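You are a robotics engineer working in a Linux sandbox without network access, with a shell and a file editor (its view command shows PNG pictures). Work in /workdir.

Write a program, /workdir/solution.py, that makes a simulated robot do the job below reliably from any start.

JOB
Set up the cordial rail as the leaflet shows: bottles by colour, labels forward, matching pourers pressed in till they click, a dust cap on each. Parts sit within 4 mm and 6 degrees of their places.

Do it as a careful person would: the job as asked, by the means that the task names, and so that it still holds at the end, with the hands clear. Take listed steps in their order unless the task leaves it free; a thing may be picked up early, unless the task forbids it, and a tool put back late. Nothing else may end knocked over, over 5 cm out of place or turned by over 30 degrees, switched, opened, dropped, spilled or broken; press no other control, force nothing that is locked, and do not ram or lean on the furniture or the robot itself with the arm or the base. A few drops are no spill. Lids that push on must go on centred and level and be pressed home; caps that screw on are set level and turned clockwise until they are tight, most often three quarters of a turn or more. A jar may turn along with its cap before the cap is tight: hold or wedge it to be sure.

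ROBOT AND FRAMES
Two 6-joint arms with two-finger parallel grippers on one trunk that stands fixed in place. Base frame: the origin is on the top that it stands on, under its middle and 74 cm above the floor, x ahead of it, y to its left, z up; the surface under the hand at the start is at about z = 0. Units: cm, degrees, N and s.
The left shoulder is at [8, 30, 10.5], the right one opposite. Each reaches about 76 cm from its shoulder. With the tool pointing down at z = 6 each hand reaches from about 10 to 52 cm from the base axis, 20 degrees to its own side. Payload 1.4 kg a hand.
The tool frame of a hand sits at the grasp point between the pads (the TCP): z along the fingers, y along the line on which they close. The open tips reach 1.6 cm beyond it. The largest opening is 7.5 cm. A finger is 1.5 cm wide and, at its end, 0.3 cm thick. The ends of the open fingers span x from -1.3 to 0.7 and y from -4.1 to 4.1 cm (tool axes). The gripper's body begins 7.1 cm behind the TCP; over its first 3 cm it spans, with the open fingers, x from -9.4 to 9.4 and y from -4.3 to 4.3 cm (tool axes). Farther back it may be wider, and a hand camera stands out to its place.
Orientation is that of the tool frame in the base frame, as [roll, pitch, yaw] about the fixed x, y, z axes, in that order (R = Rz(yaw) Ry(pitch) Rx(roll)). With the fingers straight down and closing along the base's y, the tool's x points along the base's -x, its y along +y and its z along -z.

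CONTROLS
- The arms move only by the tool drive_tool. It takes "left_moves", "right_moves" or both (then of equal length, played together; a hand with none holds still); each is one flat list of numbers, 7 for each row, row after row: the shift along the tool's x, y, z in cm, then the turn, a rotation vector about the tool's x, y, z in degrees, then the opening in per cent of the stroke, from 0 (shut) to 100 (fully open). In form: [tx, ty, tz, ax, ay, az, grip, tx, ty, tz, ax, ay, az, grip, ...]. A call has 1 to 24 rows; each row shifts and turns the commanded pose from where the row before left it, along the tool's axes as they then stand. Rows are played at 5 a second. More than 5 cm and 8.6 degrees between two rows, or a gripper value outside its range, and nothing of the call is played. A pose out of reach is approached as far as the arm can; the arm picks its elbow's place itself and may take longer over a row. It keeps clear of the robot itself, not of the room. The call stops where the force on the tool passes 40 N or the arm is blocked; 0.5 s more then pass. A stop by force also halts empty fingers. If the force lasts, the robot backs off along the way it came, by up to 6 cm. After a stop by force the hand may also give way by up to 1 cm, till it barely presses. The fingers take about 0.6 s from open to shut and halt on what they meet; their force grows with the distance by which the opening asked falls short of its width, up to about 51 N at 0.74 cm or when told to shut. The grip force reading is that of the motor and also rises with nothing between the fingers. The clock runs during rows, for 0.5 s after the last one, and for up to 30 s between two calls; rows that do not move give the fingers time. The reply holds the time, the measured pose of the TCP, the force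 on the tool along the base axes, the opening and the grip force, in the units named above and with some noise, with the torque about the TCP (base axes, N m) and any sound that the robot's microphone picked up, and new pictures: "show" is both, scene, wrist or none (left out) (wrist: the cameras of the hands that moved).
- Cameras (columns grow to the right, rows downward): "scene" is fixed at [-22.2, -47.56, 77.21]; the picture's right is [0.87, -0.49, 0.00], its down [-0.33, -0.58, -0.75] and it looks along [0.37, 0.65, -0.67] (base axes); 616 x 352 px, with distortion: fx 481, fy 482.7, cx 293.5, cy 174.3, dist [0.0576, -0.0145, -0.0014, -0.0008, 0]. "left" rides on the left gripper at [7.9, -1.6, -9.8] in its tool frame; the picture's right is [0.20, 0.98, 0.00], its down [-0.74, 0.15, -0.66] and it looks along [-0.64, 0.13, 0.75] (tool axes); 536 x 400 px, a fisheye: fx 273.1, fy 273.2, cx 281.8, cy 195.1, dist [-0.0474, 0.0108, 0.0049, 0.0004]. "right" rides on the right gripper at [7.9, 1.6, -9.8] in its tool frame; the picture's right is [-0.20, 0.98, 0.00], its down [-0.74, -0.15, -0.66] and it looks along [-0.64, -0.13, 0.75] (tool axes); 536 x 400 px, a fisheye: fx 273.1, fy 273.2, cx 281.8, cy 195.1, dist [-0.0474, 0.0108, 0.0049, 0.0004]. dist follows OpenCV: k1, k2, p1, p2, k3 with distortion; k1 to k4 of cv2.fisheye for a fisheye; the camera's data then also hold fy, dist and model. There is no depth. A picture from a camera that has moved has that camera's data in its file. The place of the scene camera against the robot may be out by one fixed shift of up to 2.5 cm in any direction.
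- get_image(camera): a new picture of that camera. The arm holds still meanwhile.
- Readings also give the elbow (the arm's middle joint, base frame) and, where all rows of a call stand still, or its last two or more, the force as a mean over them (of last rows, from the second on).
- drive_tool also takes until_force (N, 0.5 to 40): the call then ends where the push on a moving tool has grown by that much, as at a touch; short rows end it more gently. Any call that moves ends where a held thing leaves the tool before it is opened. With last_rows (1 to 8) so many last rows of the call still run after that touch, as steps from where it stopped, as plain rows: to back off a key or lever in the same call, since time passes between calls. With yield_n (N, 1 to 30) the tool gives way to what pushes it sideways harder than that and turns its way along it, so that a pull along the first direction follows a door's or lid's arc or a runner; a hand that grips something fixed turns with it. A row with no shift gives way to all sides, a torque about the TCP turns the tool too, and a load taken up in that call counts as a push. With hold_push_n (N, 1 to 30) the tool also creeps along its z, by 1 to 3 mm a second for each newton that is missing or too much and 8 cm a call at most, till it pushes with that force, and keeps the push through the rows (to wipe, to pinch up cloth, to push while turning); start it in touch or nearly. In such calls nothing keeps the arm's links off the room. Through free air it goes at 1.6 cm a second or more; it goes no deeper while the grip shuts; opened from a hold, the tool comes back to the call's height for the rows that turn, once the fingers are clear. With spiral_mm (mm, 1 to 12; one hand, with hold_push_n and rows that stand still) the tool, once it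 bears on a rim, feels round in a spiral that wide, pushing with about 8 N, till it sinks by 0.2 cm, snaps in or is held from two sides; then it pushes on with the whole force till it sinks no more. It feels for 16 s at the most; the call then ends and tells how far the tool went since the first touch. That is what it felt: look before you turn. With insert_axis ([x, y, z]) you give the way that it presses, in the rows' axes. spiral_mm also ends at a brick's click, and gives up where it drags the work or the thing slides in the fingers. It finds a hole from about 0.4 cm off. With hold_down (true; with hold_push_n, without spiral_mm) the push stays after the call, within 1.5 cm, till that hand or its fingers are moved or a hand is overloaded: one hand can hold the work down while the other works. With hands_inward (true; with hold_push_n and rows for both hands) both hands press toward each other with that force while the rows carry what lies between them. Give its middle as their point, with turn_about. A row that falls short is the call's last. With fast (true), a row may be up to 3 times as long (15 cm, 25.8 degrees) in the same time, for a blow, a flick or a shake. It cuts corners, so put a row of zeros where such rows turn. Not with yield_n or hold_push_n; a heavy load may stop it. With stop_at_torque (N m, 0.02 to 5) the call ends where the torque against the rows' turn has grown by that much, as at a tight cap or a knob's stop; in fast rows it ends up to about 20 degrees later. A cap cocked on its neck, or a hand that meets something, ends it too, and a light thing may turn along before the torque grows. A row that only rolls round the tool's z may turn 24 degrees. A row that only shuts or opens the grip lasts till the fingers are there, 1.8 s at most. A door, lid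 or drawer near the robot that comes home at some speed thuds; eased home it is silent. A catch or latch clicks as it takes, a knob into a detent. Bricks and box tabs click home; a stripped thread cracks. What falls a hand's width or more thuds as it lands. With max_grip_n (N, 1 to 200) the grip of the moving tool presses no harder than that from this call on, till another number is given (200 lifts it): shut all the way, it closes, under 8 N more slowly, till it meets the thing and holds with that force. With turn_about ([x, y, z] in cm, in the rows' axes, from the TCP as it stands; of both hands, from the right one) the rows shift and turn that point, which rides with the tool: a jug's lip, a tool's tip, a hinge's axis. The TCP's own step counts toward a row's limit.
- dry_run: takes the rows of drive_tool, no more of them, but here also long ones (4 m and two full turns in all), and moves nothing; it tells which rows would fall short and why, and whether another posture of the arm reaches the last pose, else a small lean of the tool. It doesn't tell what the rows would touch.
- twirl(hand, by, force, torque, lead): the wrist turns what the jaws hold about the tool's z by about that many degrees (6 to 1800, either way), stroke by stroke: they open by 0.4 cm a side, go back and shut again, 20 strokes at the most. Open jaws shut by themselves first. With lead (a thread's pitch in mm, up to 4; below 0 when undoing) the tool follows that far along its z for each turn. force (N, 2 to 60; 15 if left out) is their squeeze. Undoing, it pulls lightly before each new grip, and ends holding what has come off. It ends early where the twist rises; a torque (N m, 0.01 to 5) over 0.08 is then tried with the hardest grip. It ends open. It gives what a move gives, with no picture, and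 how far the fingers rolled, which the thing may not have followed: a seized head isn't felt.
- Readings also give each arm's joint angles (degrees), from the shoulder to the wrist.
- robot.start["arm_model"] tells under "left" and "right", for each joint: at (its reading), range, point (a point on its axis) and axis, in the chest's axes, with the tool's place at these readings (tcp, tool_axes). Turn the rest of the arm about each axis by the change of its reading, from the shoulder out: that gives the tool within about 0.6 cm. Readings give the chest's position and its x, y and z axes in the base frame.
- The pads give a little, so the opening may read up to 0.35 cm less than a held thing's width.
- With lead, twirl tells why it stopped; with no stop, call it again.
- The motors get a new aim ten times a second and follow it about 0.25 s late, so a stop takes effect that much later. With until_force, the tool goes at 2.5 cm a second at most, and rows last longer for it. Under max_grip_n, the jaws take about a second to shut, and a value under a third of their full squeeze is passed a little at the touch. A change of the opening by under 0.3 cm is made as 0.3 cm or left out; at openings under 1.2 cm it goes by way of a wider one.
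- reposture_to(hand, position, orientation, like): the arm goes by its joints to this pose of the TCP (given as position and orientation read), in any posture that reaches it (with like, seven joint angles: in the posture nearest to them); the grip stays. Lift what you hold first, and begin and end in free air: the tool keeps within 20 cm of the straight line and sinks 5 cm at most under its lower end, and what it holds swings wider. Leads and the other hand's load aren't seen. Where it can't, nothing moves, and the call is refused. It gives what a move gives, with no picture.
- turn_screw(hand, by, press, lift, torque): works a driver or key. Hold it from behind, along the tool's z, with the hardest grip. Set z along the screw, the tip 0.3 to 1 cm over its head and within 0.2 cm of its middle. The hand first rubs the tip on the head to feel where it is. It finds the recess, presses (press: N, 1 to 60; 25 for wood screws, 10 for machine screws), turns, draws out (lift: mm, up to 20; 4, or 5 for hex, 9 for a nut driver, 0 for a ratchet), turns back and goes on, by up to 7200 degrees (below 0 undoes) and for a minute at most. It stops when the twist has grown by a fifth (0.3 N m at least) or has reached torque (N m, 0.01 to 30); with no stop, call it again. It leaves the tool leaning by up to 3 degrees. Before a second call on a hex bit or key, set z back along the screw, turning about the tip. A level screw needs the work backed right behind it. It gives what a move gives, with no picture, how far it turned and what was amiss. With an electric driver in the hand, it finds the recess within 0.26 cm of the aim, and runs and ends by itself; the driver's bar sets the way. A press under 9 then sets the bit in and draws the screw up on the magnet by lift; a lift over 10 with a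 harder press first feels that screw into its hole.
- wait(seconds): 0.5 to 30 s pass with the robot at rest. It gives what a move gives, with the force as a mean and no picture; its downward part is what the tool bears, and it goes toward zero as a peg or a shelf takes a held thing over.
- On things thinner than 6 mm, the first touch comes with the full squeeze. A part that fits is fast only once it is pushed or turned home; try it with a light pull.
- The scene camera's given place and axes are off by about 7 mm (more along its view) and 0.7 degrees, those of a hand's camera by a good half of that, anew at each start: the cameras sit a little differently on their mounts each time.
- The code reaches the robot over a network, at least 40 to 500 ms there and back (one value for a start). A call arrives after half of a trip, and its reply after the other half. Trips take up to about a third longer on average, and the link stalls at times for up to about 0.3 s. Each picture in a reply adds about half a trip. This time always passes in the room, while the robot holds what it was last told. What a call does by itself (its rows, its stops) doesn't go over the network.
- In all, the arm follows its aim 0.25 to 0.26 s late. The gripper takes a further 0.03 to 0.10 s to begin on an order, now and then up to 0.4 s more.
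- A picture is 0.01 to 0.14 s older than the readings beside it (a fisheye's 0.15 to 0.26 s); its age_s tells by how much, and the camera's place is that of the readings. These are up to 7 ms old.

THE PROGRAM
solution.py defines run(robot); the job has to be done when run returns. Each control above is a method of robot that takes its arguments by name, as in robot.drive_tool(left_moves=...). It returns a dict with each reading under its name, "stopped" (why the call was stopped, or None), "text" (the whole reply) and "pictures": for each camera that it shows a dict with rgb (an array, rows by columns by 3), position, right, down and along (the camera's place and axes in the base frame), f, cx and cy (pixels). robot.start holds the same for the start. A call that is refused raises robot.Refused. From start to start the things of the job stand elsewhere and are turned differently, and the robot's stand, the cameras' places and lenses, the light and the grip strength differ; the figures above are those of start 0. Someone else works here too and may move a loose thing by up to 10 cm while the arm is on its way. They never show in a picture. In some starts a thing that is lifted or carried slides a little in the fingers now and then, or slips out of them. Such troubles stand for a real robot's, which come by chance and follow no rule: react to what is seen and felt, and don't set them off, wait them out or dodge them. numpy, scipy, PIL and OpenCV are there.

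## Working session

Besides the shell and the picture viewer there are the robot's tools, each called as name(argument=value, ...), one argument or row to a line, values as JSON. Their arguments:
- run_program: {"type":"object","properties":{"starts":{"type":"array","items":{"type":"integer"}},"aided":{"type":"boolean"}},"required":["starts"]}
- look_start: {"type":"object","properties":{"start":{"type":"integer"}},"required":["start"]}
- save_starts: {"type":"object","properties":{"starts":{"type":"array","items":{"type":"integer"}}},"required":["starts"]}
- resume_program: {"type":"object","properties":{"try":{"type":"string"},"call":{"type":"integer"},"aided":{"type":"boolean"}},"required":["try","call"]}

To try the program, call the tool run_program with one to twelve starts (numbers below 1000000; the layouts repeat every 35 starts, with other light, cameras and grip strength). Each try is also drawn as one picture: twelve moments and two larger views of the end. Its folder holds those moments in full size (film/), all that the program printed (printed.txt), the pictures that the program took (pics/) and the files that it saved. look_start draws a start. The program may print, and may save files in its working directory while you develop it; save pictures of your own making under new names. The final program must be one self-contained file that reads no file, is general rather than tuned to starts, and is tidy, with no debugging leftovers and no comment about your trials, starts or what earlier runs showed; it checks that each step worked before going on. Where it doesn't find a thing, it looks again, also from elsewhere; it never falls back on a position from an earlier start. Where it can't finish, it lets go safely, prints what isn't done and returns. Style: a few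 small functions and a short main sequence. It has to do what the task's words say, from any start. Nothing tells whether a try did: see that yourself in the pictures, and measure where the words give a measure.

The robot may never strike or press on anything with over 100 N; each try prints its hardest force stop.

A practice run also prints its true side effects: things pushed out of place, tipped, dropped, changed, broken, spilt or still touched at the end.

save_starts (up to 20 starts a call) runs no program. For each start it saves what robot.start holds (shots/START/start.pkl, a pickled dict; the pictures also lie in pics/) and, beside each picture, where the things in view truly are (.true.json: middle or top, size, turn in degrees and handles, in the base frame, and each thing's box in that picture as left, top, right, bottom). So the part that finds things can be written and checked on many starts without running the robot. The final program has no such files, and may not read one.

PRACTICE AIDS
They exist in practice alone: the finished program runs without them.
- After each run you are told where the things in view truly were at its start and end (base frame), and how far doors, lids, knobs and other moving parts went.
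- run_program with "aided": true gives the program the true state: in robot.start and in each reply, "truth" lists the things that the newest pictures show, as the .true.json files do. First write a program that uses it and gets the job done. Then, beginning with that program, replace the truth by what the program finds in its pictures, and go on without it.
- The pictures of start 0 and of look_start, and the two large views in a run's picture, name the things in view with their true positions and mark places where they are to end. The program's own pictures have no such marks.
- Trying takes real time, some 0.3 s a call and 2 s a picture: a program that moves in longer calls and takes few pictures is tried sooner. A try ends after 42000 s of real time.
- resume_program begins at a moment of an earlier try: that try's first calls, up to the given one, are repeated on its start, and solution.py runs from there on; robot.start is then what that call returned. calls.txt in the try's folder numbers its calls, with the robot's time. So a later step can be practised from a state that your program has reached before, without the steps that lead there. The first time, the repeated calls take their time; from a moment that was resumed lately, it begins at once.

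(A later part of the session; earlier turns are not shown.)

```bash
cd /workdir && cat p/c_view.py p/d_see.py
```

```text
# ---------------------------------------------------------------- pictures and self-calibration

FINGERTIPS = np.array([(0.48, -3.96, 1.6), (0.48, 3.96, 1.6)])
FINGER = np.array([(0.4, 0, 1.6), (0.4, 0.25, 1.6), (-0.55, 0, 1.6), (-2.9, 0, -1.5), (-9, 0.3, -6.6),
                   (0.9, 0.3, -7), (0.8, 2.5, -4.7), (0.9, 2.6, -7)])
SPREADS = np.array([0.35, 0.35, 0.35, 3, 2, 2] + [0.4] * 3 + [0.3] * 3 + [3] * 3)
PLAY = np.array([0.18, 0.15, 0.08, 0.12, 0.18, 0.2])


def sample(image, pixels):
    """Values of an image at pixels; zero outside it."""
    flat = np.nan_to_num(pixels, nan=-9).reshape(-1, 2).astype(np.float32)
    rows = np.pad(flat, ((0, 256 - len(flat) % 256), (0, 0))).reshape(-1, 256, 2)
    values = cv2.remap(image, rows, None, cv2.INTER_LINEAR).reshape(-1, *image.shape[2:])
    return values[:len(flat)].reshape(pixels.shape[:-1] + image.shape[2:]).astype(np.float32)


def open_pixels(arm, gap):
    """Marks the pixels of a hand's camera that neither the hand nor the rim of the lens covers."""
    mask = np.zeros(arm.lens["rgb"].shape[:2], np.uint8)
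    cv2.circle(mask, (round(arm.lens["cx"]), round(arm.lens["cy"])), round(1.03 * arm.lens["f"]), 1, -1)
    parts = [(FINGER + (0, gap / 2, 0)) * (1, side, 1) for side in (-1, 1)]
    for corners in parts + [np.array(list(product((-9.4, 0.5), (-5, 5), (-6.3, -14))))]:
        points = np.vstack([np.linspace(a, b, 5) for a, b in combinations(corners, 2)])
        cv2.fillConvexPoly(mask, cv2.convexHull(project(arm.lens, apply(inv(arm.mount), points)).round().astype(np.int32)), 0)
    return cv2.erode(mask, np.ones((7, 7), np.uint8))


class View:
    """A picture of a hand's camera and the posture that it was taken in."""

    def __init__(self, arm, rgb):
        self.arm, self.rgb, self.bent, self.gap = arm, rgb, arm.bent, arm.gap
        self.features = None
        self.place(np.zeros(6))

    def place(self, play):
        self.play = play
        self.tool = links(self.arm.base, self.bent + self.arm.offsets + play)[-1]
        self.pose = self.tool @ self.arm.mount
        self.eye = self.pose[:3, 3]
        self.open = open_pixels(self.arm, self.gap)

    def pixels(self, points):
        return project(self.arm.lens, (points - self.eye) @ self.pose[:3, :3])

    def sees(self, points, solids=(), pixels=None):
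        seen = sample(self.open, self.pixels(points) if pixels is None else pixels) > 0
        for solid in solids:
            seen &= ~solid.hides(points, self.eye)
        return seen


def find_fingertips(views):
    """The pixels of the two open fingertips: the ends of what stays dark in all pictures of one hand."""
    warmth = np.sort([view.rgb @ np.float32([1.2, 0, -0.5]) for view in views], 0)[-5:].mean(0)
    fine = cv2.resize(warmth[110:260, 150:410].clip(0, 255).astype(np.uint8), None, fx=4, fy=4, interpolation=cv2.INTER_CUBIC)
    tips = []
    for left in (0, 520):
        half = fine[:, left:left + 520]
        _, dark = cv2.threshold(half, 0, 1, cv2.THRESH_BINARY_INV | cv2.THRESH_OTSU)
        _, labels, stats, _ = cv2.connectedComponentsWithStats(dark)
        rows, columns = np.nonzero(labels == 1 + stats[1:, cv2.CC_STAT_AREA].argmax())
        end = rows < rows.min() + 6
        tips.append((150 + (left + columns[end].mean() - 1.5) / 4, 110 + (rows[end].mean() - 5) / 4))
    return np.array(tips)


def features(view):
    if view.features is None:
        sift = cv2.SIFT_create(contrastThreshold=0.02, enable_precise_upscale=True)
        spots, marks = sift.detectAndCompute(cv2.cvtColor(view.rgb, cv2.COLOR_RGB2GRAY), cv2.erode(view.open, np.ones((9, 9))))
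        marks = np.zeros((0, 128), np.float32) if marks is None else unit(np.sqrt(marks))
        view.features = sight_lines(view.arm.lens, np.reshape([spot.pt for spot in spots], (-1, 2))), marks
    return view.features


def matches(views):
    """Rows of two pictures' numbers and the sight lines on which they see the same spot."""
    rows = []
    for i, j in combinations(range(len(views)), 2):
        (lines_i, marks_i), (lines_j, marks_j) = features(views[i]), features(views[j])
        if min(len(marks_i), len(marks_j)) < 10:
            continue
        unlike = 1 - marks_i @ marks_j.T
        partner, nearest = unlike.argmin(1), np.partition(unlike, 1, 1)
        sure = (nearest[:, 0] < 0.5 * nearest[:, 1]) & (unlike.argmin(0)[partner] == np.arange(len(partner)))
        pairs = np.c_[lines_i, lines_j[partner]][sure & (norm(lines_i - lines_j[partner], axis=1) > 0.01)]
        if len(pairs) >= 10:
            rows.append(np.c_[np.tile((i, j), (len(pairs), 1)), pairs][::len(pairs) // 60 + 1])
    return np.vstack(rows)


def slopes(function, values):
    """The value of a function and its derivatives by the last axis of its argument."""
    value = function(values)
    return value, np.stack([(function(values + step) - value) / 1e-4 for step in np.eye(values.shape[-1]) * 1e-4], -1)


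def camera_poses(views, errors):
    """Where the cameras stood, given joint offsets, mount errors and a base shift for each picture."""
    bases = np.array([BASES[view.arm.name] for view in views]) + errors[:, 12:]
    tools = links(bases.T, np.array([view.bent for view in views]) + errors[:, :6])[-1]
    return tools @ np.array([MOUNTS[view.arm.name] for view in views]) @ nudge(errors[:, 6:12])


def sight_misses(views, pairs, errors):
    """By how many pixels matching sight lines miss each other; errors are given for each picture as first and as second."""
    first, second = (camera_poses(views, part)[pairs[:, k].astype(int)] for k, part in enumerate(np.hsplit(errors, 2)))
    a, b = np.einsum("nij,nj->ni", first[:, :3, :3], pairs[:, 2:5]), np.einsum("nij,nj->ni", second[:, :3, :3], pairs[:, 5:])
    apart = first[:, :3, 3] - second[:, :3, 3]
    across_a, across_b = np.cross(apart, a), np.cross(apart, b)
    return views[0].arm.lens["f"] * (across_a * b).sum(1) / np.sqrt((across_a ** 2 + across_b ** 2).sum(1) + 1e-3)


def doubts(arm, errors):
    """How badly errors suit their usual sizes, the fingertips' pixels and the first readings, which are right."""
    tips = project(arm.lens, apply(inv(MOUNTS[arm.name] @ nudge(errors[6:12])), FINGERTIPS)) - arm.tip_pixels
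    first = links(BASES[arm.name] + errors[12:], arm.first_bent + errors[:6])[-1][:3, 3] - arm.first_position
    return np.r_[errors / SPREADS, tips.ravel() / 0.8, first / 0.25]


def calibrate(arms, views, pairs=None):
    """Fits the errors of the arms, and the play of their joints in each picture, so that matching sight lines meet."""
    pairs, owners = matches(views) if pairs is None else pairs, np.array([arms.index(view.arm) for view in views])
    count = len(arms) * len(SPREADS)
    spread = sparse.hstack([sparse.kron(np.eye(len(arms))[owners], np.eye(len(SPREADS))),
                            sparse.kron(np.eye(len(views)), np.eye(len(SPREADS), 6))]).tocsr()
    columns = (pairs[:, :2, None].astype(int) * len(SPREADS) + np.arange(len(SPREADS))).ravel()
    rows = np.repeat(np.arange(len(pairs)), 2 * len(SPREADS))
    values, play = np.r_[np.ravel([arm.errors for arm in arms]), np.zeros(6 * len(views))], np.tile(PLAY, len(views))
    for tolerance in (30, 15, 8, 5, 3, 2, 1.5, 1, 1, 1):
        miss, slope = slopes(lambda errors: sight_misses(views, pairs, errors), np.tile((spread @ values).reshape(len(views), -1), 2))
        slope = sparse.csr_matrix((slope.ravel(), (rows, columns)), (len(pairs), spread.shape[0])) @ spread
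        doubt, steep = zip(*(slopes(partial(doubts, arm), arm.errors) for arm in arms), (values[count:] / play, np.diag(1 / play)))
        steep, weighed = sparse.block_diag(steep), slope.T.multiply((tolerance / (tolerance ** 2 + miss ** 2)) ** 2)
        values -= np.linalg.solve((weighed @ slope + steep.T @ steep).toarray(), weighed @ miss + steep.T @ np.concatenate(doubt))
        for arm, errors in zip(arms, np.split(values[:count], len(arms))):
            arm.set_errors(errors.copy())
    for view, play in zip(views, values[count:].reshape(-1, 6)):
        view.place(play)
    return miss


# ---------------------------------------------------------------- shapes, colours and outlines

COLOURS = ("red", "yellow", "green", "purple")
HUES = (6, -84, -154, 68)
PAINT, DARK, WOOD, METAL, LIGHT, CORDIAL = 0, 4, 5, 6, 7, 8
CONTRASTS = np.array([255] * 7 + [60] + [22] * 4)

# Along a thing's z, from its lower end: cylinders (start, end, radius) that fill it, and profiles (z, radius) of one tint.
BULK = {"bottle": ((0, 10.8, 2.6), (10.8, 12.6, 2.1), (12.6, 16.5, 1.4)),
        "pourer": ((0, 2, 0.88), (2, 3, 1.45), (3, 7.6, 0.5)),
        "cap": ((0, 5.2, 0.9),)}
LOOKS = {"bottle": ((PAINT, ((13.95, 1.36), (15.45, 1.36))), (CORDIAL, ((0.8, 0), (0.8, 2.22), (10.3, 2.22), (10.8, 2.05), (10.8, 0)))),
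         "pourer": ((PAINT, ((2, 0), (2, 1.45), (3, 1.45), (3, 0))), (DARK, ((0, 0), (0, 0.72), (0.4, 0.83), (2.3, 0.83)))),
         "cap": ((DARK, ((0, 0), (0, 0.9), (4.9, 0.9), (5.2, 0.6), (5.2, 0))),)}
LABEL_RADIUS, LABEL_HALF, LABEL_HEIGHTS = 2.63, 68.5, np.linspace(4, 7.8, 12)
BOXES = {"rail": [(shift(z=1.75), (3.2, 15.95, 1.75)), (shift(z=0.25), (3.2, 18.2, 0.25)), (shift(48), (10, 150, 150))],
         "holder": [(shift(5.25, 0, 1.5), (5.75, 6, 1.5)), (shift(z=0.4), (11, 6, 0.4))],
         "leaflet": [(turn(Y, 31) @ shift(2, 0, 15.5), (2.3, 22, 16)), (shift(15, 0, 8), (6, 22, 8))]}
POCKETS, POCKET_HALF, POCKET_FLOOR, RAIL_HEIGHT = (12.75, 4.25, -4.25, -12.75), 2.9, 0.5, 3.5
TAGS = shift(-3.25, np.array(POCKETS), 1.9) @ turn(Y, -90)
HOLES, BLOCK_HEIGHT, PLATE_HEIGHT = tuple(product((2.5, 8.0), (-3, 3))), 3.0, 0.8


@dataclass(eq=False)
class Thing:
    kind: str
    pose: np.ndarray
    colour: int = DARK
    tags: tuple = ()        # the colours of a rail's pockets
    since: int = 0          # the first picture that shows it where it is now
    moves: int = 0
    tries: int = 0
    unsure: bool = False
    place: "Place" = None   # the seat that it was put in
    clicked: bool = False
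    done: bool = False

    @property
    def name(self):
        return self.kind if self.colour == DARK else f"{COLOURS[self.colour]} {self.kind}"

    @property
    def middle(self):
        return apply(self.pose, (0, 0, BULK[self.kind][-1][1] / 2 if self.kind in BULK else 3))[0]

    @property
    def base(self):
        """The bottle that it sits on, or else itself."""
        return self.place.seat.base if self.place and self.kind != "bottle" else self

    @property
    def upright(self):
        return self.pose[Z, Z] > 0.9

    def balls(self):
        return np.array([(0, 0, z, radius) for low, high, radius in BULK[self.kind]
                         for z in np.linspace(max(low, 0.7 * radius), max(high - 0.7 * radius, low), int((high - low) / radius) + 1)])

    def solids(self):
        if self.kind in BOXES:
            return [Solid(self.pose @ pose, half) for pose, half in BOXES[self.kind]]
        return [Solid(self.pose @ shift(z=(low + high) / 2), (0, 0, (high - low) / 2), radius)
                for low, high, radius in BULK[self.kind]]


def ramp(values, zero, one):
    return np.clip((values - zero) / (one - zero), 0, 1)


def ring(radius, z=0.0, angles=np.arange(7.5, 360, 15)):
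    return np.stack(np.broadcast_arrays(radius * np.cos(np.radians(angles)), radius * np.sin(np.radians(angles)), z), -1)


def table_colour(views):
    """The colour of the bare table in front of the robot, as one camera sees it."""
    points = np.stack(grid(np.arange(5.0, 35), np.arange(-25.0, 25), [0.0]), -1)
    seen = np.vstack([sample(view.rgb, view.pixels(points))[sample(view.open, view.pixels(points)) > 0] for view in views]) + 8
    unclipped = seen[seen.max(1) <= max(255, np.percentile(seen.max(1), 50))]
    return np.float32(np.median(unclipped / unclipped[:, 1:2], 0) * np.median(seen[:, 1]))


@lru_cache(maxsize=48)
def tints(view):
    """For each pixel, from 0 to 255: how much it is like each paint, dark, wood, metal, light and each cordial."""
    light = np.log((cv2.GaussianBlur(np.float32(view.rgb), (0, 0), 0.6) + 8) / view.arm.table_colour)
    warm, blue = light[..., 0] - light[..., 1], light[..., 2] - light[..., 1]
    strength, hue, brightest = np.hypot(warm, blue), angle_of(blue, warm), light.max(-1)
    dark, pale = ramp(brightest, -0.6, -0.95), ramp(strength, 0.42, 0.3)
    maps = [ramp(strength, 0.22, 0.42) * ramp(np.abs(wrap(hue - own)), 26, 16) for own in HUES]
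    maps += [dark * pale, ramp(-blue, 0.02, 0.08) * pale * (1 - dark), ramp(blue, 0.05, 0.11) * pale * (1 - dark), view.rgb[..., 2] / 255]
    maps += [ramp(strength * np.cos(np.radians(hue - own)) - 0.25 * brightest, -0.5, 1.6) for own in HUES]
    return np.dstack([np.uint8(255 * one) for one in maps])


def evidence(views, points, solids=()):
    """The tints at points in space, from 0 to 1, as a mean over the pictures; near and steep views count most."""
    total, weights = 0.0, 1e-7
    for view in views:
        pixels, sight = view.pixels(points), view.eye - points
        weight = view.sees(points, solids, pixels) * (np.abs(unit(sight)[..., Z]) + 0.3) ** 2 / (sight ** 2).sum(-1)
        total, weights = total + sample(tints(view), pixels) * np.float32(weight[..., None]), weights + weight
    return total / weights[..., None] / 255


def lathe_outline(profile, eye):
    """Points round what an eye sees of a turned surface, and directions that keep it on the left."""
    facing, angles, profile = angle_of(eye[Y], eye[X]), np.arange(-172.5, 180, 15), np.array(profile, float)
    rises, flares = np.diff(profile, axis=0).T
    grazing = (profile[:-1, 1] + flares * (eye[Z] - profile[:-1, 0]) / (rises + 1e-9)) / norm(eye[:2])
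    halves = np.r_[0, np.degrees(np.arccos(grazing.clip(-1, 1))), 0]
    points, ways = [], []
    for (z, radius), below, above in zip(profile, halves, halves[1:]):
        rim = angles[((np.abs(angles) < below) != (np.abs(angles) < above)) & (radius > 0)] + facing
        points.append(ring(radius, z, rim))
        ways.append(ring(np.sign(above - below), 0, rim + 90))
    for (low, high, half), side in product(zip(profile, profile[1:], halves[1:]), (-1, 1)):
        start, end = (ring(radius, z, facing + side * half) for z, radius in (low, high))
        count = min(14, round(norm(end - start) / 0.3)) * (0 < half < 180)
        points.append(np.linspace(start, end, 2 * count + 1)[1::2])
        ways.append(np.tile(side * unit(end - start), (count, 1)))
    return np.vstack(points), np.vstack(ways)


def frame_outline(pose, half_x, half_y):
    """Points round a rectangle, and directions that keep it on the left."""
    sides = turn(Z, np.arange(0, 360, 90))
    points = np.vstack(apply(sides, [(1, y, 0) for y in np.linspace(-0.7, 0.7, 5)])) * (half_x, half_y, 0)
    return apply(pose, points), np.repeat((pose @ sides)[:, :3, Y], 5, 0)


def rail_outline(rail):
    parts = [(*frame_outline(pose, 0.8, 2), colour) for pose, colour in zip(TAGS, rail.tags)]
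    for y, (half, side) in product(POCKETS, ((POCKET_HALF, -1), (POCKET_HALF + 0.3, 1))):
        points, ways = frame_outline(shift(0, y, RAIL_HEIGHT), half, half)
        parts.append((points, side * ways, LIGHT))
    return parts


def outline(thing, eye):
    """Points on the edges of a thing in its own frame, the edges' directions and the tint on their left."""
    eye = apply(inv(thing.pose), eye)[0]
    parts = [(*lathe_outline(profile, eye), tint if tint == DARK else tint + thing.colour) for tint, profile in LOOKS.get(thing.kind, ())]
    if thing.kind == "rail":
        parts = rail_outline(thing)
    elif thing.kind == "holder":
        parts = [(ring(0.97, BLOCK_HEIGHT) + (x, y, 0), np.cross(ring(1), UP), LIGHT) for x, y in HOLES]
    elif thing.kind == "bottle":
        parts += [(ring(LABEL_RADIUS, LABEL_HEIGHTS, side * LABEL_HALF), np.tile(side * UP, (len(LABEL_HEIGHTS), 1)), LIGHT)
                  for side in (-1, 1) if abs(wrap(angle_of(eye[Y], eye[X]) - side * LABEL_HALF)) < 50]
    points, ways, tint = zip(*parts)
    points, ways, tint = np.vstack(points), np.vstack(ways), np.repeat(tint, [len(part) for part in points])
    under_collar = (thing.kind == "pourer") & rod(2.15 * UP, 2.85 * UP, 1.35).hides(points, eye)
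    under_label = (tint >= CORDIAL) & (np.abs(angle_of(points[:, Y], points[:, X])) < LABEL_HALF + 38) & (np.abs(points[:, Z] - 5.7) < 3.8)
    shown = ~under_collar & ~under_label
    return points[shown], ways[shown], tint[shown]


def find_label(bottle, views, solids):
    """The angle from a bottle's x to the middle of its label: the side where a coloured stripe tops pale paper."""
    angles, votes = np.arange(0, 360, 3), 0
    points = apply(bottle.pose, ring(LABEL_RADIUS, np.r_[9.2, 8.9, 8.6, 5.9:7.8:0.3][:, None], angles))
    for view in views:
        sight, pixels = view.eye - points[0], view.pixels(points)
        square = ramp((unit(sight @ bottle.pose[:3, :3]) * ring(1, 0, angles)).sum(-1), 0.2, 0.6)
        square *= ramp((unit(sight @ bottle.pose[:3, :2]) * ring(1, 0, angles)[:, :2]).sum(-1), 0.4, 0.7)
        coloured, pale = sample(tints(view), pixels)[..., CORDIAL + bottle.colour], np.log(sample(view.rgb, pixels).min(-1) + 8)
        striped = np.minimum(ramp(coloured[:3].max(0) - np.percentile(coloured[3:], 25, 0), 15, 55),
                             ramp(np.percentile(pale[3:], 70, 0) - pale[:3].min(0), 0.1, 0.55)) - 0.5
        votes = votes + striped * square * view.sees(points[[0, 5]], solids).all(0) / (sight ** 2).sum(-1)
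    off = np.abs(wrap(angles[:, None] - angles))
    scores = (ramp(off, LABEL_HALF + 4, LABEL_HALF - 4) - off / 3000) @ votes
    return angles[(scores - off[0] * np.abs(votes).max() / 200).argmax()]


def edges(thing, view, solids, reach):
    """Seeks a thing's edges within a reach in cm: its points, their normals, the pixels found and how many were in sight."""
    points, ways, tint = outline(thing, view.eye)
    places = apply(thing.pose, points)
    pixels = view.pixels(places)
    along = unit(view.pixels(apply(thing.pose, points + 0.01 * ways)) - pixels)
    normals = along @ [[0, 1], [-1, 0]]
    span = np.ceil(np.clip(reach * view.arm.lens["f"] / norm(places.mean(0) - view.eye), 2, 25))
    steps = np.arange(-span - 2, span + 2.1, 0.5)
    lines = pixels[:, None] + steps[:, None] * normals[:, None] + np.multiply.outer((-1, 0, 1), along[:, None])
    visible = view.sees(places, solids, pixels) & (sample(view.open, pixels + 2 * normals) > 0)
    own = sample(tints(view), lines).mean(0)[np.arange(len(points)), :, tint] / CONTRASTS[tint, None]
    rgb, steps, drop = sample(view.rgb, lines).mean(0), steps[4:-4], (own[:, :-8] - own[:, 8:]).clip(0, 1)
    change = norm(rgb[:, 3:-5] - rgb[:, 5:-3], axis=-1)
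    score = (change == cv2.dilate(change, np.ones((1, 3)))) * drop * change / (change + 8)
    best = (score * (1 - 0.5 * np.abs(steps) / span)).argmax(1)
    peak = change ** 4 * (np.abs(np.arange(len(steps)) - best[:, None]) <= 2) + 1e-9
    offset = peak @ steps / peak.sum(1)
    found = visible & (score[np.arange(len(best)), best] > 0.22) & (np.abs(steps[best]) < span)
    return points[found], normals[found], (pixels + offset[:, None] * normals)[found], visible.sum()


def fit(thing, views, spread, solids=(), frame=None, reaches=(0.8, 0.4, 0.2, 0.12)):
    """Moves a thing onto its edges in the pictures, the last of which counts as exact; tells what share of them each bears out.

    The spread is how far it may well shift and turn along the axes of a frame, by default the world's at its middle.
    """
    start = thing.pose
    frame = shift(*thing.middle) if frame is None else frame
    values = np.zeros(6 + 2 * len(views))
    slack = np.array([0.5 + 35 / norm(view.eye - frame[:3, 3]) for view in views[:-1]] + [0.2])[:, None]

    def misses(values):
        thing.pose = frame @ nudge(values[:6] * spread) @ inv(frame) @ start
        return [((view.pixels(apply(thing.pose, points)) + slip - pixels) * normals).sum(1)
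                for view, slip, (points, normals, pixels, _) in zip(views, values[6:].reshape(-1, 2) * slack, found)]

    def residuals(values):
        miss = np.concatenate(misses(values)) / (0.4 + 4 * reach)
        return np.r_[1.5 * miss / (1 + miss ** 2) ** 0.35, values]

    for reach in reaches:
        found = [edges(thing, view, solids, reach) for view in views]
        values = least_squares(residuals, values, max_nfev=8, ftol=1e-3).x
        hits = [np.exp(-miss ** 2 / 2).sum() for miss in misses(values)]
    return np.add(hits, 2) / [visible + 4 for *_, visible in found]


def locate(thing, views, spread, solids, frame=None):
    """As fit, but a bottle's label is sought all round it."""
    if thing.kind == "bottle":
        rough = replace(thing)
        fit(rough, views, spread, solids, frame, (0.8, 0.4))
        thing.pose = thing.pose @ turn(Z, find_label(rough, views, solids))
    return fit(thing, views, spread, solids, frame)
```

```bash
cd /workdir && cat p/e_find.py p/f_move.py
```

```text
# ---------------------------------------------------------------- finding things

CELL, TABLE_HALF = 0.4, (42, 59)
FLAT, LYING = np.array([1.5, 1.5, 0.15, 0.01, 0.01, 5]), np.array([1.5, 1.5, 0.2, 4, 4, 15])


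class Plan:
    """What the pictures show on level planes over a part of the table."""

    def __init__(self, views, middle=(32.0, 0.0), reach=(60, 88)):
        self.views, self.layers = views, {}
        self.cells = np.stack(np.meshgrid(*(np.arange(m - r, m + r, CELL) for m, r in zip(middle, reach)), [0.0], indexing="ij"), -1)[:, :, 0]

    def layer(self, z):
        if z not in self.layers:
            self.layers[z] = evidence(self.views, self.cells + z * UP).astype(np.float32)
        return self.layers[z]

    def match(self, pattern, yaw):
        """How well a pattern suits each cell; it lists weights, tints and sets of points at one height."""
        score = 0
        for weight, tint, points in pattern:
            cells = np.round(apply(turn(Z, yaw), points)[:, :2] / CELL).astype(int)
            size = np.abs(cells).max()
            kernel = np.zeros((2 * size + 1,) * 2, np.float32)
            np.add.at(kernel, tuple(cells.T + size), weight / len(cells))
            score = score + cv2.filter2D(self.layer(points[0][Z])[..., tint], -1, kernel)
        return score

    def places(self, pattern, count, yaws=(0,)):
        """The poses on the table that suit a pattern best."""
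        scores = np.array([self.match(pattern, yaw) for yaw in yaws])
        best = scores.max(0)
        peaks = np.argwhere((best == cv2.dilate(best, np.ones((7, 7)))) & (best > 0.08))
        peaks = sorted(map(tuple, peaks), key=lambda cell: -best[cell])[:count]
        return [shift(*self.cells[cell]) @ turn(Z, yaws[scores[(slice(None), *cell)].argmax()]) for cell in peaks]


def patch(xs, ys, z):
    return np.stack(grid(xs, ys, [z]), -1)


def nearest_views(views, point, solids=(), count=5):
    """The pictures that show a point from nearest, the nearest last."""
    showing = [view for view in views if view.sees(point, solids)]
    return sorted(showing, key=lambda view: -norm(view.eye - point))[-count:]


def best_fitting(kind, poses, views, spread):
    rated = []
    for thing in (Thing(kind, pose) for pose in poses):
        if near := nearest_views(views, thing.pose[:3, 3], count=7):
            rated.append((fit(thing, near, spread, frame=thing.pose).mean(), thing))
    if not rated:
        raise Setback(f"the {kind} was not found")
    return max(rated, key=lambda pair: pair[0])[1]


def find_rail(plan):
    """The rail, with its x pointing away from the robot."""
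    along = np.arange(-15.5, 16, 0.5)
    pattern = [(1, METAL, patch(np.arange(-2.5, 3, 0.5), along, 3.5)), (-0.7, METAL, patch((-5, -4.2, 4.2, 5), along, 3.5)),
               (-0.3, METAL, patch(np.arange(-3, 3.1, 0.5), (-20, -19, 19, 20), 3.5))]
    pose = plan.places(pattern, 1, np.arange(-90, 90, 2))[0]
    rail = best_fitting("rail", pose @ shift(y=np.arange(-3, 3.1, 1)), plan.views, FLAT)
    shown = evidence(plan.views, apply(rail.pose @ TAGS, patch((-0.5, 0, 0.5), (-1, 0, 1), 0))).mean(1)
    rail.tags = max(permutations(range(len(COLOURS))), key=lambda order: shown[range(len(TAGS)), order].sum())
    return rail


def find_holder(plan):
    """The holder, with its x pointing from the plate to the block."""
    holes, around = (np.vstack([ring(radius, 3.0) + (x, y, 0) for x, y in HOLES]) for radius in (0.5, 2.2))
    pattern = [(-1.5, LIGHT, holes), (1.5, LIGHT, around), (0.3, WOOD, around),
               (0.3, WOOD, patch(np.arange(-10.0, -2), np.arange(-5.0, 6), 0.9)), (-0.6, WOOD, patch(np.arange(-11.0, 12), (-8, 8), 0.9))]
    return best_fitting("holder", plan.places(pattern, 1, np.arange(0, 360, 4)), plan.views, FLAT)


def spots(views, pairs):
    """The points in space where matching sight lines meet."""
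    first, second = (np.array([view.pose for view in views])[pairs[:, k].astype(int)] for k in (0, 1))
    a, b = np.einsum("nij,nj->ni", first[:, :3, :3], pairs[:, 2:5]), np.einsum("nij,nj->ni", second[:, :3, :3], pairs[:, 5:])
    apart, normal = second[:, :3, 3] - first[:, :3, 3], np.cross(a, b)
    depth = (np.cross(apart, b) * normal).sum(1) / ((normal ** 2).sum(1) + 1e-9)
    sure = (depth > 5) & (norm(normal, axis=1) > 0.15) & (np.abs((apart * unit(normal)).sum(1)) < 0.2)
    return (first[:, :3, 3] + depth[:, None] * a)[sure]


def find_leaflet(rail, points):
    """The middle of the leaflet's front edge: its print lies on a plane that leans back, somewhere behind the rail."""
    points = points[(points[:, Z] > 1) & (points[:, Z] < 27) & (norm(apply(inv(rail.pose), points)[:, :2] - (22, 0), axis=1) < 40)]
    back, yaw = grid(np.arange(6, 30, 0.4), np.arange(-24, 25))
    poses = rail.pose @ shift(back) @ turn(Z, yaw)
    local = apply(inv(poses), points[::len(points) // 600 + 1])
    on_face = np.abs(local[..., X] - 0.6 * local[..., Z]) < 0.7
    best = on_face.sum(1).argmax()
    return Thing("leaflet", poses[best] @ shift(y=np.percentile(local[best, on_face[best], Y], (1, 99)).mean()))


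def robot_solids():
    mast = [rod((0, 0, 0), (0, 0, 5), 4.8), rod((0, 0, 0), (0, 0, 13), 3.8), rod((0.5, 0, 11), (-15.8, 0, 56), 3)]
    return mast + [solid for x, y, _ in BASES.values()
                   for solid in (Solid(shift(x, y, 0.3), (3.8, 10.2, 0.6)), rod((x, y, 0), (x, y, 14), 4.5))]


def likeness(thing, views, solids):
    """How well the pictures show a thing's tints just inside its outline and not just outside: 1 at best."""
    scores = []
    for view in views:
        points, ways, tint = outline(thing, view.eye)
        places = apply(thing.pose, points)
        outward = unit(np.cross(ways @ thing.pose[:3, :3].T, view.eye - places))
        inside, outside = (sample(tints(view), view.pixels(places + step * outward))[np.arange(len(tint)), tint % CORDIAL] / 255 for step in (-0.35, 0.4))
        scores.append((inside * (1 - outside))[view.sees(places, solids) & (tint != LIGHT)])
    scores = np.concatenate(scores)
    return scores.sum() / (len(scores) + 15)


def guesses(plan, kind, colour):
    """Poses in which a thing of this kind may be resting."""
    def blob(z, inner, outer, weight=1.0):
        return [(weight, colour, ring(inner, z)), (-weight, colour, ring(outer, z))]

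    def rod_at(z, xs, half, tint):
        return [(1, tint, patch(xs, (-half / 2, 0, half / 2), z)), (-1, tint, patch(xs, (-half - 0.8, half + 0.8), z))]

    if kind == "bottle":
        return plan.places(blob(3.5, 1, 4) + blob(9.5, 1, 4) + blob(14.4, 0.6, 3), 4)
    if kind == "pourer":
        lying = blob(1.5, 0.4, 2.4, 2) + rod_at(1.5, (-2, -1.6, -1.2), 0.8, DARK)
        return ([pose @ shift(z=1.0) for pose in plan.places(blob(3.5, 0.9, 2.4), 2)]
                + [pose @ turn(Z, yaw) @ shift(-2.5, 0, 1.45) @ turn(Y, 90)
                   for pose in plan.places(lying, 3, np.arange(0, 360, 10)) for yaw in (-25, 0, 25)])
    lying = rod_at(0.9, np.arange(-2.0, 2.1, 0.4), 0.9, DARK) + [(-0.4, DARK, patch((-3.6, 3.6), (0,), 0.9))]
    return (plan.places(blob(1.5, 0.3, 1.8) + blob(3.0, 0.3, 1.8) + blob(4.7, 0.3, 1.8), 12)
            + [pose @ shift(-2.6, 0, 0.9) @ turn(Y, 90) for pose in plan.places(lying, 8, np.arange(0, 180, 10))])


def rested(thing, fixtures):
    """The thing, raised onto the holder if it is over it."""
    x, y, _ = apply(inv(fixtures["holder"].pose), thing.middle)[0]
    if abs(x) < 11 and abs(y) < 6 and not (thing.kind == "pourer" and thing.upright):
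        thing.pose = shift(z=BLOCK_HEIGHT if x > -0.5 else PLATE_HEIGHT) @ thing.pose
    return thing


def on_table(rail, point, margin=0.0):
    return (np.abs(apply(inv(rail.pose), point)[0, :2]) + margin < TABLE_HALF).all()


def overlaps(thing, solids):
    axis = apply(thing.pose, np.outer(np.linspace(0.3, 0.8, 4) * BULK[thing.kind][-1][1], UP))
    return any(solid.distance(axis).min() < (0.4 if thing.kind == "cap" else 0) for solid in solids)


def find_things(plan, kind, colour, count, fixtures, solids):
    """Up to so many things of a kind and colour that stand clear of the known solids, the surest first."""
    rated = []
    for pose in guesses(plan, kind, colour):
        thing = rested(Thing(kind, pose, colour), fixtures)
        views = nearest_views(plan.views, thing.middle, solids, 6)
        if views and on_table(fixtures["rail"], thing.middle):
            locate(thing, views, FLAT if thing.upright else LYING, solids)
            rated.append((likeness(thing, views, solids), thing))
    found = []
    for score, thing in sorted(rated, key=lambda pair: -pair[0]):
        if score > 0.2 and not overlaps(thing, solids + [solid for other in found for solid in other.solids()]):
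            found.append(thing)
    return found[:count]


def find_open_end(cap, views, solids):
    """Turns a lying cap end for end if its chamfered top suits the pictures better that way."""
    both = [replace(cap, pose=cap.pose @ flip) for flip in (np.eye(4), shift(z=BULK["cap"][0][1]) @ turn(X, 180))]
    shares = [fit(one, views, LYING, solids).mean() for one in both]
    note("ends", cap, views[-1], shares)
    cap.pose = both[np.argmax(shares)].pose


def gone(thing, view, solids):
    """Whether a picture has a clear sight of where a thing's colour should be, and does not show it there."""
    heights = [z for z, _ in LOOKS[thing.kind][0][1]]
    points = apply(thing.pose, np.mean(heights) * UP) + np.array(list(product((-0.9, 0, 0.9), repeat=3)))
    return (norm(thing.middle - view.eye) < 40 and view.sees(points + 0.1 * UP, solids).all()
            and sample(tints(view), view.pixels(points))[:, thing.colour].max() < 50)


# ---------------------------------------------------------------- keeping clear

PARKED = np.array([35.0, -50, 116, -6, 0, 0])
# Where the robot will not let a hand come, to keep clear of its own body.
KEEP_OUT = [rod((0, 0, 0), (0, 0, 5), 5.8)] + [Solid(shift(x, y), half, radius) for x, y, _ in BASES.values()
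                                               for half, radius in (((3.8, 10.2, 7.6), 1.6), ((0, 0, 16), 6.8))]


class Bench:
    """The arms and all that is known about the table."""

    def __init__(self, robot):
        self.arms = [Arm(robot, name, self) for name in BASES]
        self.views, self.fixtures, self.things, self.tries, self.busy = [], {}, [], [], self.arms[0]

    def solids(self, *ignored):
        """All that stands in the room, but for some things and what is carried."""
        carried = [arm.held for arm in self.arms]
        return robot_solids() + [solid for thing in (*self.fixtures.values(), *self.things)
                                 if thing not in ignored and thing.base not in carried for solid in thing.solids()]


def obstacles(arm, *ignored):
    other, = (one for one in arm.bench.arms if one is not arm)
    points = [frame[:3, 3] for frame in links(other.base, other.joints)]
    limbs = [rod(points[1], points[2], 6), rod(points[2], points[3], 7), rod(points[3], points[6], 9)]
    doubts = [rod(thing.middle * (1, 1, -4), thing.middle * (1, 1, 2), 9) for thing in arm.bench.things if thing.unsure]
    return KEEP_OUT + limbs + doubts + arm.bench.solids(*ignored)


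def clearance(arm, joints, solids, gap, thing=None, in_hand=None):
    """For each posture, the least room between the arm, with a thing in its hand, and the solids or the table."""
    frames, balls = links(arm.base, joints), body_balls(arm.name, gap)
    parts = [(frames[index], own) for index, own in balls.items()] + ([(frames[6] @ in_hand, thing.balls())] if thing else [])
    room = np.full(len(joints), 10.0)
    for frame, own in parts if len(joints) else ():
        middle = own[:, :3].mean(0)
        middles, span = apply(frame, middle)[:, 0], (norm(own[:, :3] - middle, axis=1) + own[:, 3]).max()
        centres = apply(frame, own[:, :3])
        room = np.minimum(room, (centres[..., Z] - own[:, 3]).min(1))
        for solid in solids:
            near = solid.distance(middles) - span < room
            if near.any():
                room[near] = np.minimum(room[near], (solid.distance(centres[near]) - own[:, 3]).min(1))
    return room


def waypoints(arm, ends, count):
    """Random postures about and above the way between two, with the hand tilted much as it is on that way."""
    noise = RANDOM.normal((0, -0.6, -0.6, 0, 0, 0), (0.8, 1, 1, 0.6, 0.3, 0.4), (count, 6)) * RANDOM.uniform(3, 40, (count, 1))
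    noise[:, 3] -= noise[:, 1] + noise[:, 2]
    nodes = ends[0] + RANDOM.uniform(-0.4, 1.4, (count, 1)).clip(0, 1) * (ends[1] - ends[0]) + noise
    return nodes.clip(LOWEST + arm.offsets + 4, HIGHEST + arm.offsets - 4)


def route(arm, goal):
    """Postures that lead to a goal with as much room as can be had, and keep a held bottle about upright."""
    ends, solids = np.array([arm.joints, goal]), obstacles(arm)

    def room(joints):
        free = clearance(arm, joints, solids, arm.gap, arm.held, arm.in_hand)
        free[arm.leeway(joints) < min(0, arm.leeway(ends).min())] = -9
        if arm.held and arm.held.kind == "bottle":
            upright = (links(arm.base, np.vstack([ends, joints]))[-1] @ arm.in_hand)[:, Z, Z]
            free[upright[2:] < upright[:2].min() - 0.08] = -9
        return free

    def margin(joints):
        free, near_ends = room(joints), (end_room - 0.25 + 0.2 * cdist(joints * LEVERS, ends * LEVERS)).min(1)
        return np.where(free < near_ends, free, np.inf)

    end_room = room(ends)
    for least in (5, 3.5, 3, 2.5, 2, 1.6, 1.3, 1.1, 1):
        nodes = waypoints(arm, ends, 600)
        path = shortest_path(np.vstack([ends, nodes[margin(nodes) > least][:90]]),
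                             lambda a, b: margin(refined((a, b), 1.0)).min() > least)
        if path is not None:
            return path
    raise Setback(f"the {arm.name} arm finds no free way")


def shortest_path(nodes, is_free):
    """The way from the first node to the second; edges are checked when it would take them, and doubted beside blocked ones."""
    apart = cdist(nodes * LEVERS, nodes * LEVERS)
    lengths, checked = apart + 4, set()
    for _ in range(200):
        before = dijkstra(lengths, indices=1, return_predecessors=True)[1]
        if before[0] < 0:
            break
        path = [0]
        while path[-1] != 1:
            path.append(before[path[-1]])
        for edge in sorted(set(zip(path, path[1:])) - checked, key=min):
            if not is_free(*nodes[list(edge)]):
                doubt = 1 + 0.15 * np.exp(-np.maximum.outer(*apart[list(edge)]) / 15)
                lengths *= doubt * doubt.T
                lengths[edge] = lengths[edge[::-1]] = 0
                break
            checked.add(edge)
        else:
            return nodes[path[1:]]
    return None


def mirrored(arm, joints):
    side = np.sign(arm.base[Y])
    return np.multiply(joints, (side, 1, 1, 1, side, side))


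def park(arm):
    if np.abs(arm.joints - mirrored(arm, PARKED)).max() > 10:
        arm.follow(route(arm, mirrored(arm, PARKED)))


def travel(arm, joints, looks=()):
    """Goes to a posture; so many cm before it, it looks whether the loose things are still where they were."""
    for other in arm.bench.arms:
        if other is not arm:
            park(other)
    path = refined(np.vstack([arm.joints, route(arm, joints)]), 1.0)
    steps = norm(np.diff(links(arm.base, path)[-1][:, :3, 3], axis=0), axis=1)
    *legs, last = np.split(path, np.searchsorted(np.cumsum(steps), steps.sum() - np.array(looks)))
    for leg in filter(len, legs):
        arm.follow(leg)
        watch(look(arm))
    arm.follow(last, pace=2.5 if arm.held else 3.5)
    arm.take_command()


def back_off(arm):
    """Draws a hand a little way back from where it is, by the way with the most room."""
    ways = unit(RANDOM.normal(0, 0.7, (150, 3)) - arm.tool[:3, Z])
    paths = joints_for(arm.base, shift(*np.multiply.outer(ways.T, np.arange(1, 6))) @ arm.tool)
    usable = arm.leeway(paths).min(1) > min(0, arm.leeway(arm.joints))
    room = clearance(arm, paths[usable].reshape(-1, 6), KEEP_OUT + arm.bench.solids(), arm.gap, arm.held, arm.in_hand)
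    costs = np.exp(-room).reshape(-1, 5).mean(1) - 0.3 * ways[usable] @ (UP if arm.held else -arm.tool[:3, Z])
    if usable.any():
        arm.follow(paths[usable][costs.argmin()], pace=1.0)


def look(arm):
    view = View(arm, arm.robot.get_image(camera=arm.name)["pictures"][arm.name]["rgb"])
    arm.bench.views.append(view)
    return view


def watch(view):
    bench = view.arm.bench
    for thing in bench.things:
        if not thing.place and not thing.unsure and gone(thing, view, obstacles(view.arm, thing)):
            thing.unsure, thing.since = True, len(bench.views) - 1
            raise Setback(f"the {thing.name} is no longer where it was")


def viewpoint(arm, points, solids, dislike):
    """The cost of the best posture for a look at some points, and that posture; dislike rates the places of the eye."""
    def drawn(low, high):
        return RANDOM.uniform(low, high, 6000)

    distance, slant = drawn(18, 45), drawn(20, 70)
    cameras = (shift(*points.mean(0)) @ turn(Z, drawn(0, 360)) @ turn(Y, 180 - slant) @ shift(z=-distance)
               @ turn(Z, drawn(-30, 210)) @ turn(X, drawn(-25, -5)) @ turn(Y, drawn(-15, 15)))
    joints, eyes = joints_for(arm.base, cameras @ inv(arm.mount)), cameras[:, :3, 3]
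    cost = distance + 0.08 * norm((joints - arm.joints) * LEVERS, axis=1) + dislike(eyes)
    covered = sample(open_pixels(arm, arm.gap), project(arm.lens, apply(inv(cameras), points))) == 0
    for solid in solids:
        covered |= solid.hides(points, eyes[:, None])
    usable = arm.leeway(joints) > 4
    cost = np.where(usable, cost + 120 * covered.mean(1), np.inf)
    best = np.argsort(cost)[:usable.sum()]
    best = best[clearance(arm, joints[best], obstacles(arm), arm.gap) > 4]
    return (cost[best[0]], joints[best[0]]) if len(best) else (np.inf, None)


def look_at(bench, things, earlier):
    """A picture of things from another side than the earlier ones; of a bottle, from where its label's edge shows."""
    def dislike(eyes):
        x, y, z = unit((eyes - things[0].middle) @ things[0].pose[:3, :3]).T
        label = (things[0].kind == "bottle") * (np.abs(np.abs(angle_of(y, x)) - 45) / 4 + 25 * z ** 2)
        return label + sum(30 * ramp(unit(eyes - things[0].middle) @ unit(view.eye - things[0].middle), 0.5, 1) for view in earlier)

    points = np.vstack([thing.middle + ring(2.2, z, np.arange(0, 360, 120))
                        for thing in things for z in ((-3.5, 6) if thing.kind == "bottle" else (0.5,))])
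    options = [(*viewpoint(arm, points, bench.solids(*things), dislike), arm) for arm in bench.arms]
    _, joints, arm = min(options, key=lambda option: option[0])
    if joints is None:
        raise Setback(f"the {things[0].name} cannot be looked at")
    travel(arm, joints)
    return look(arm)
```

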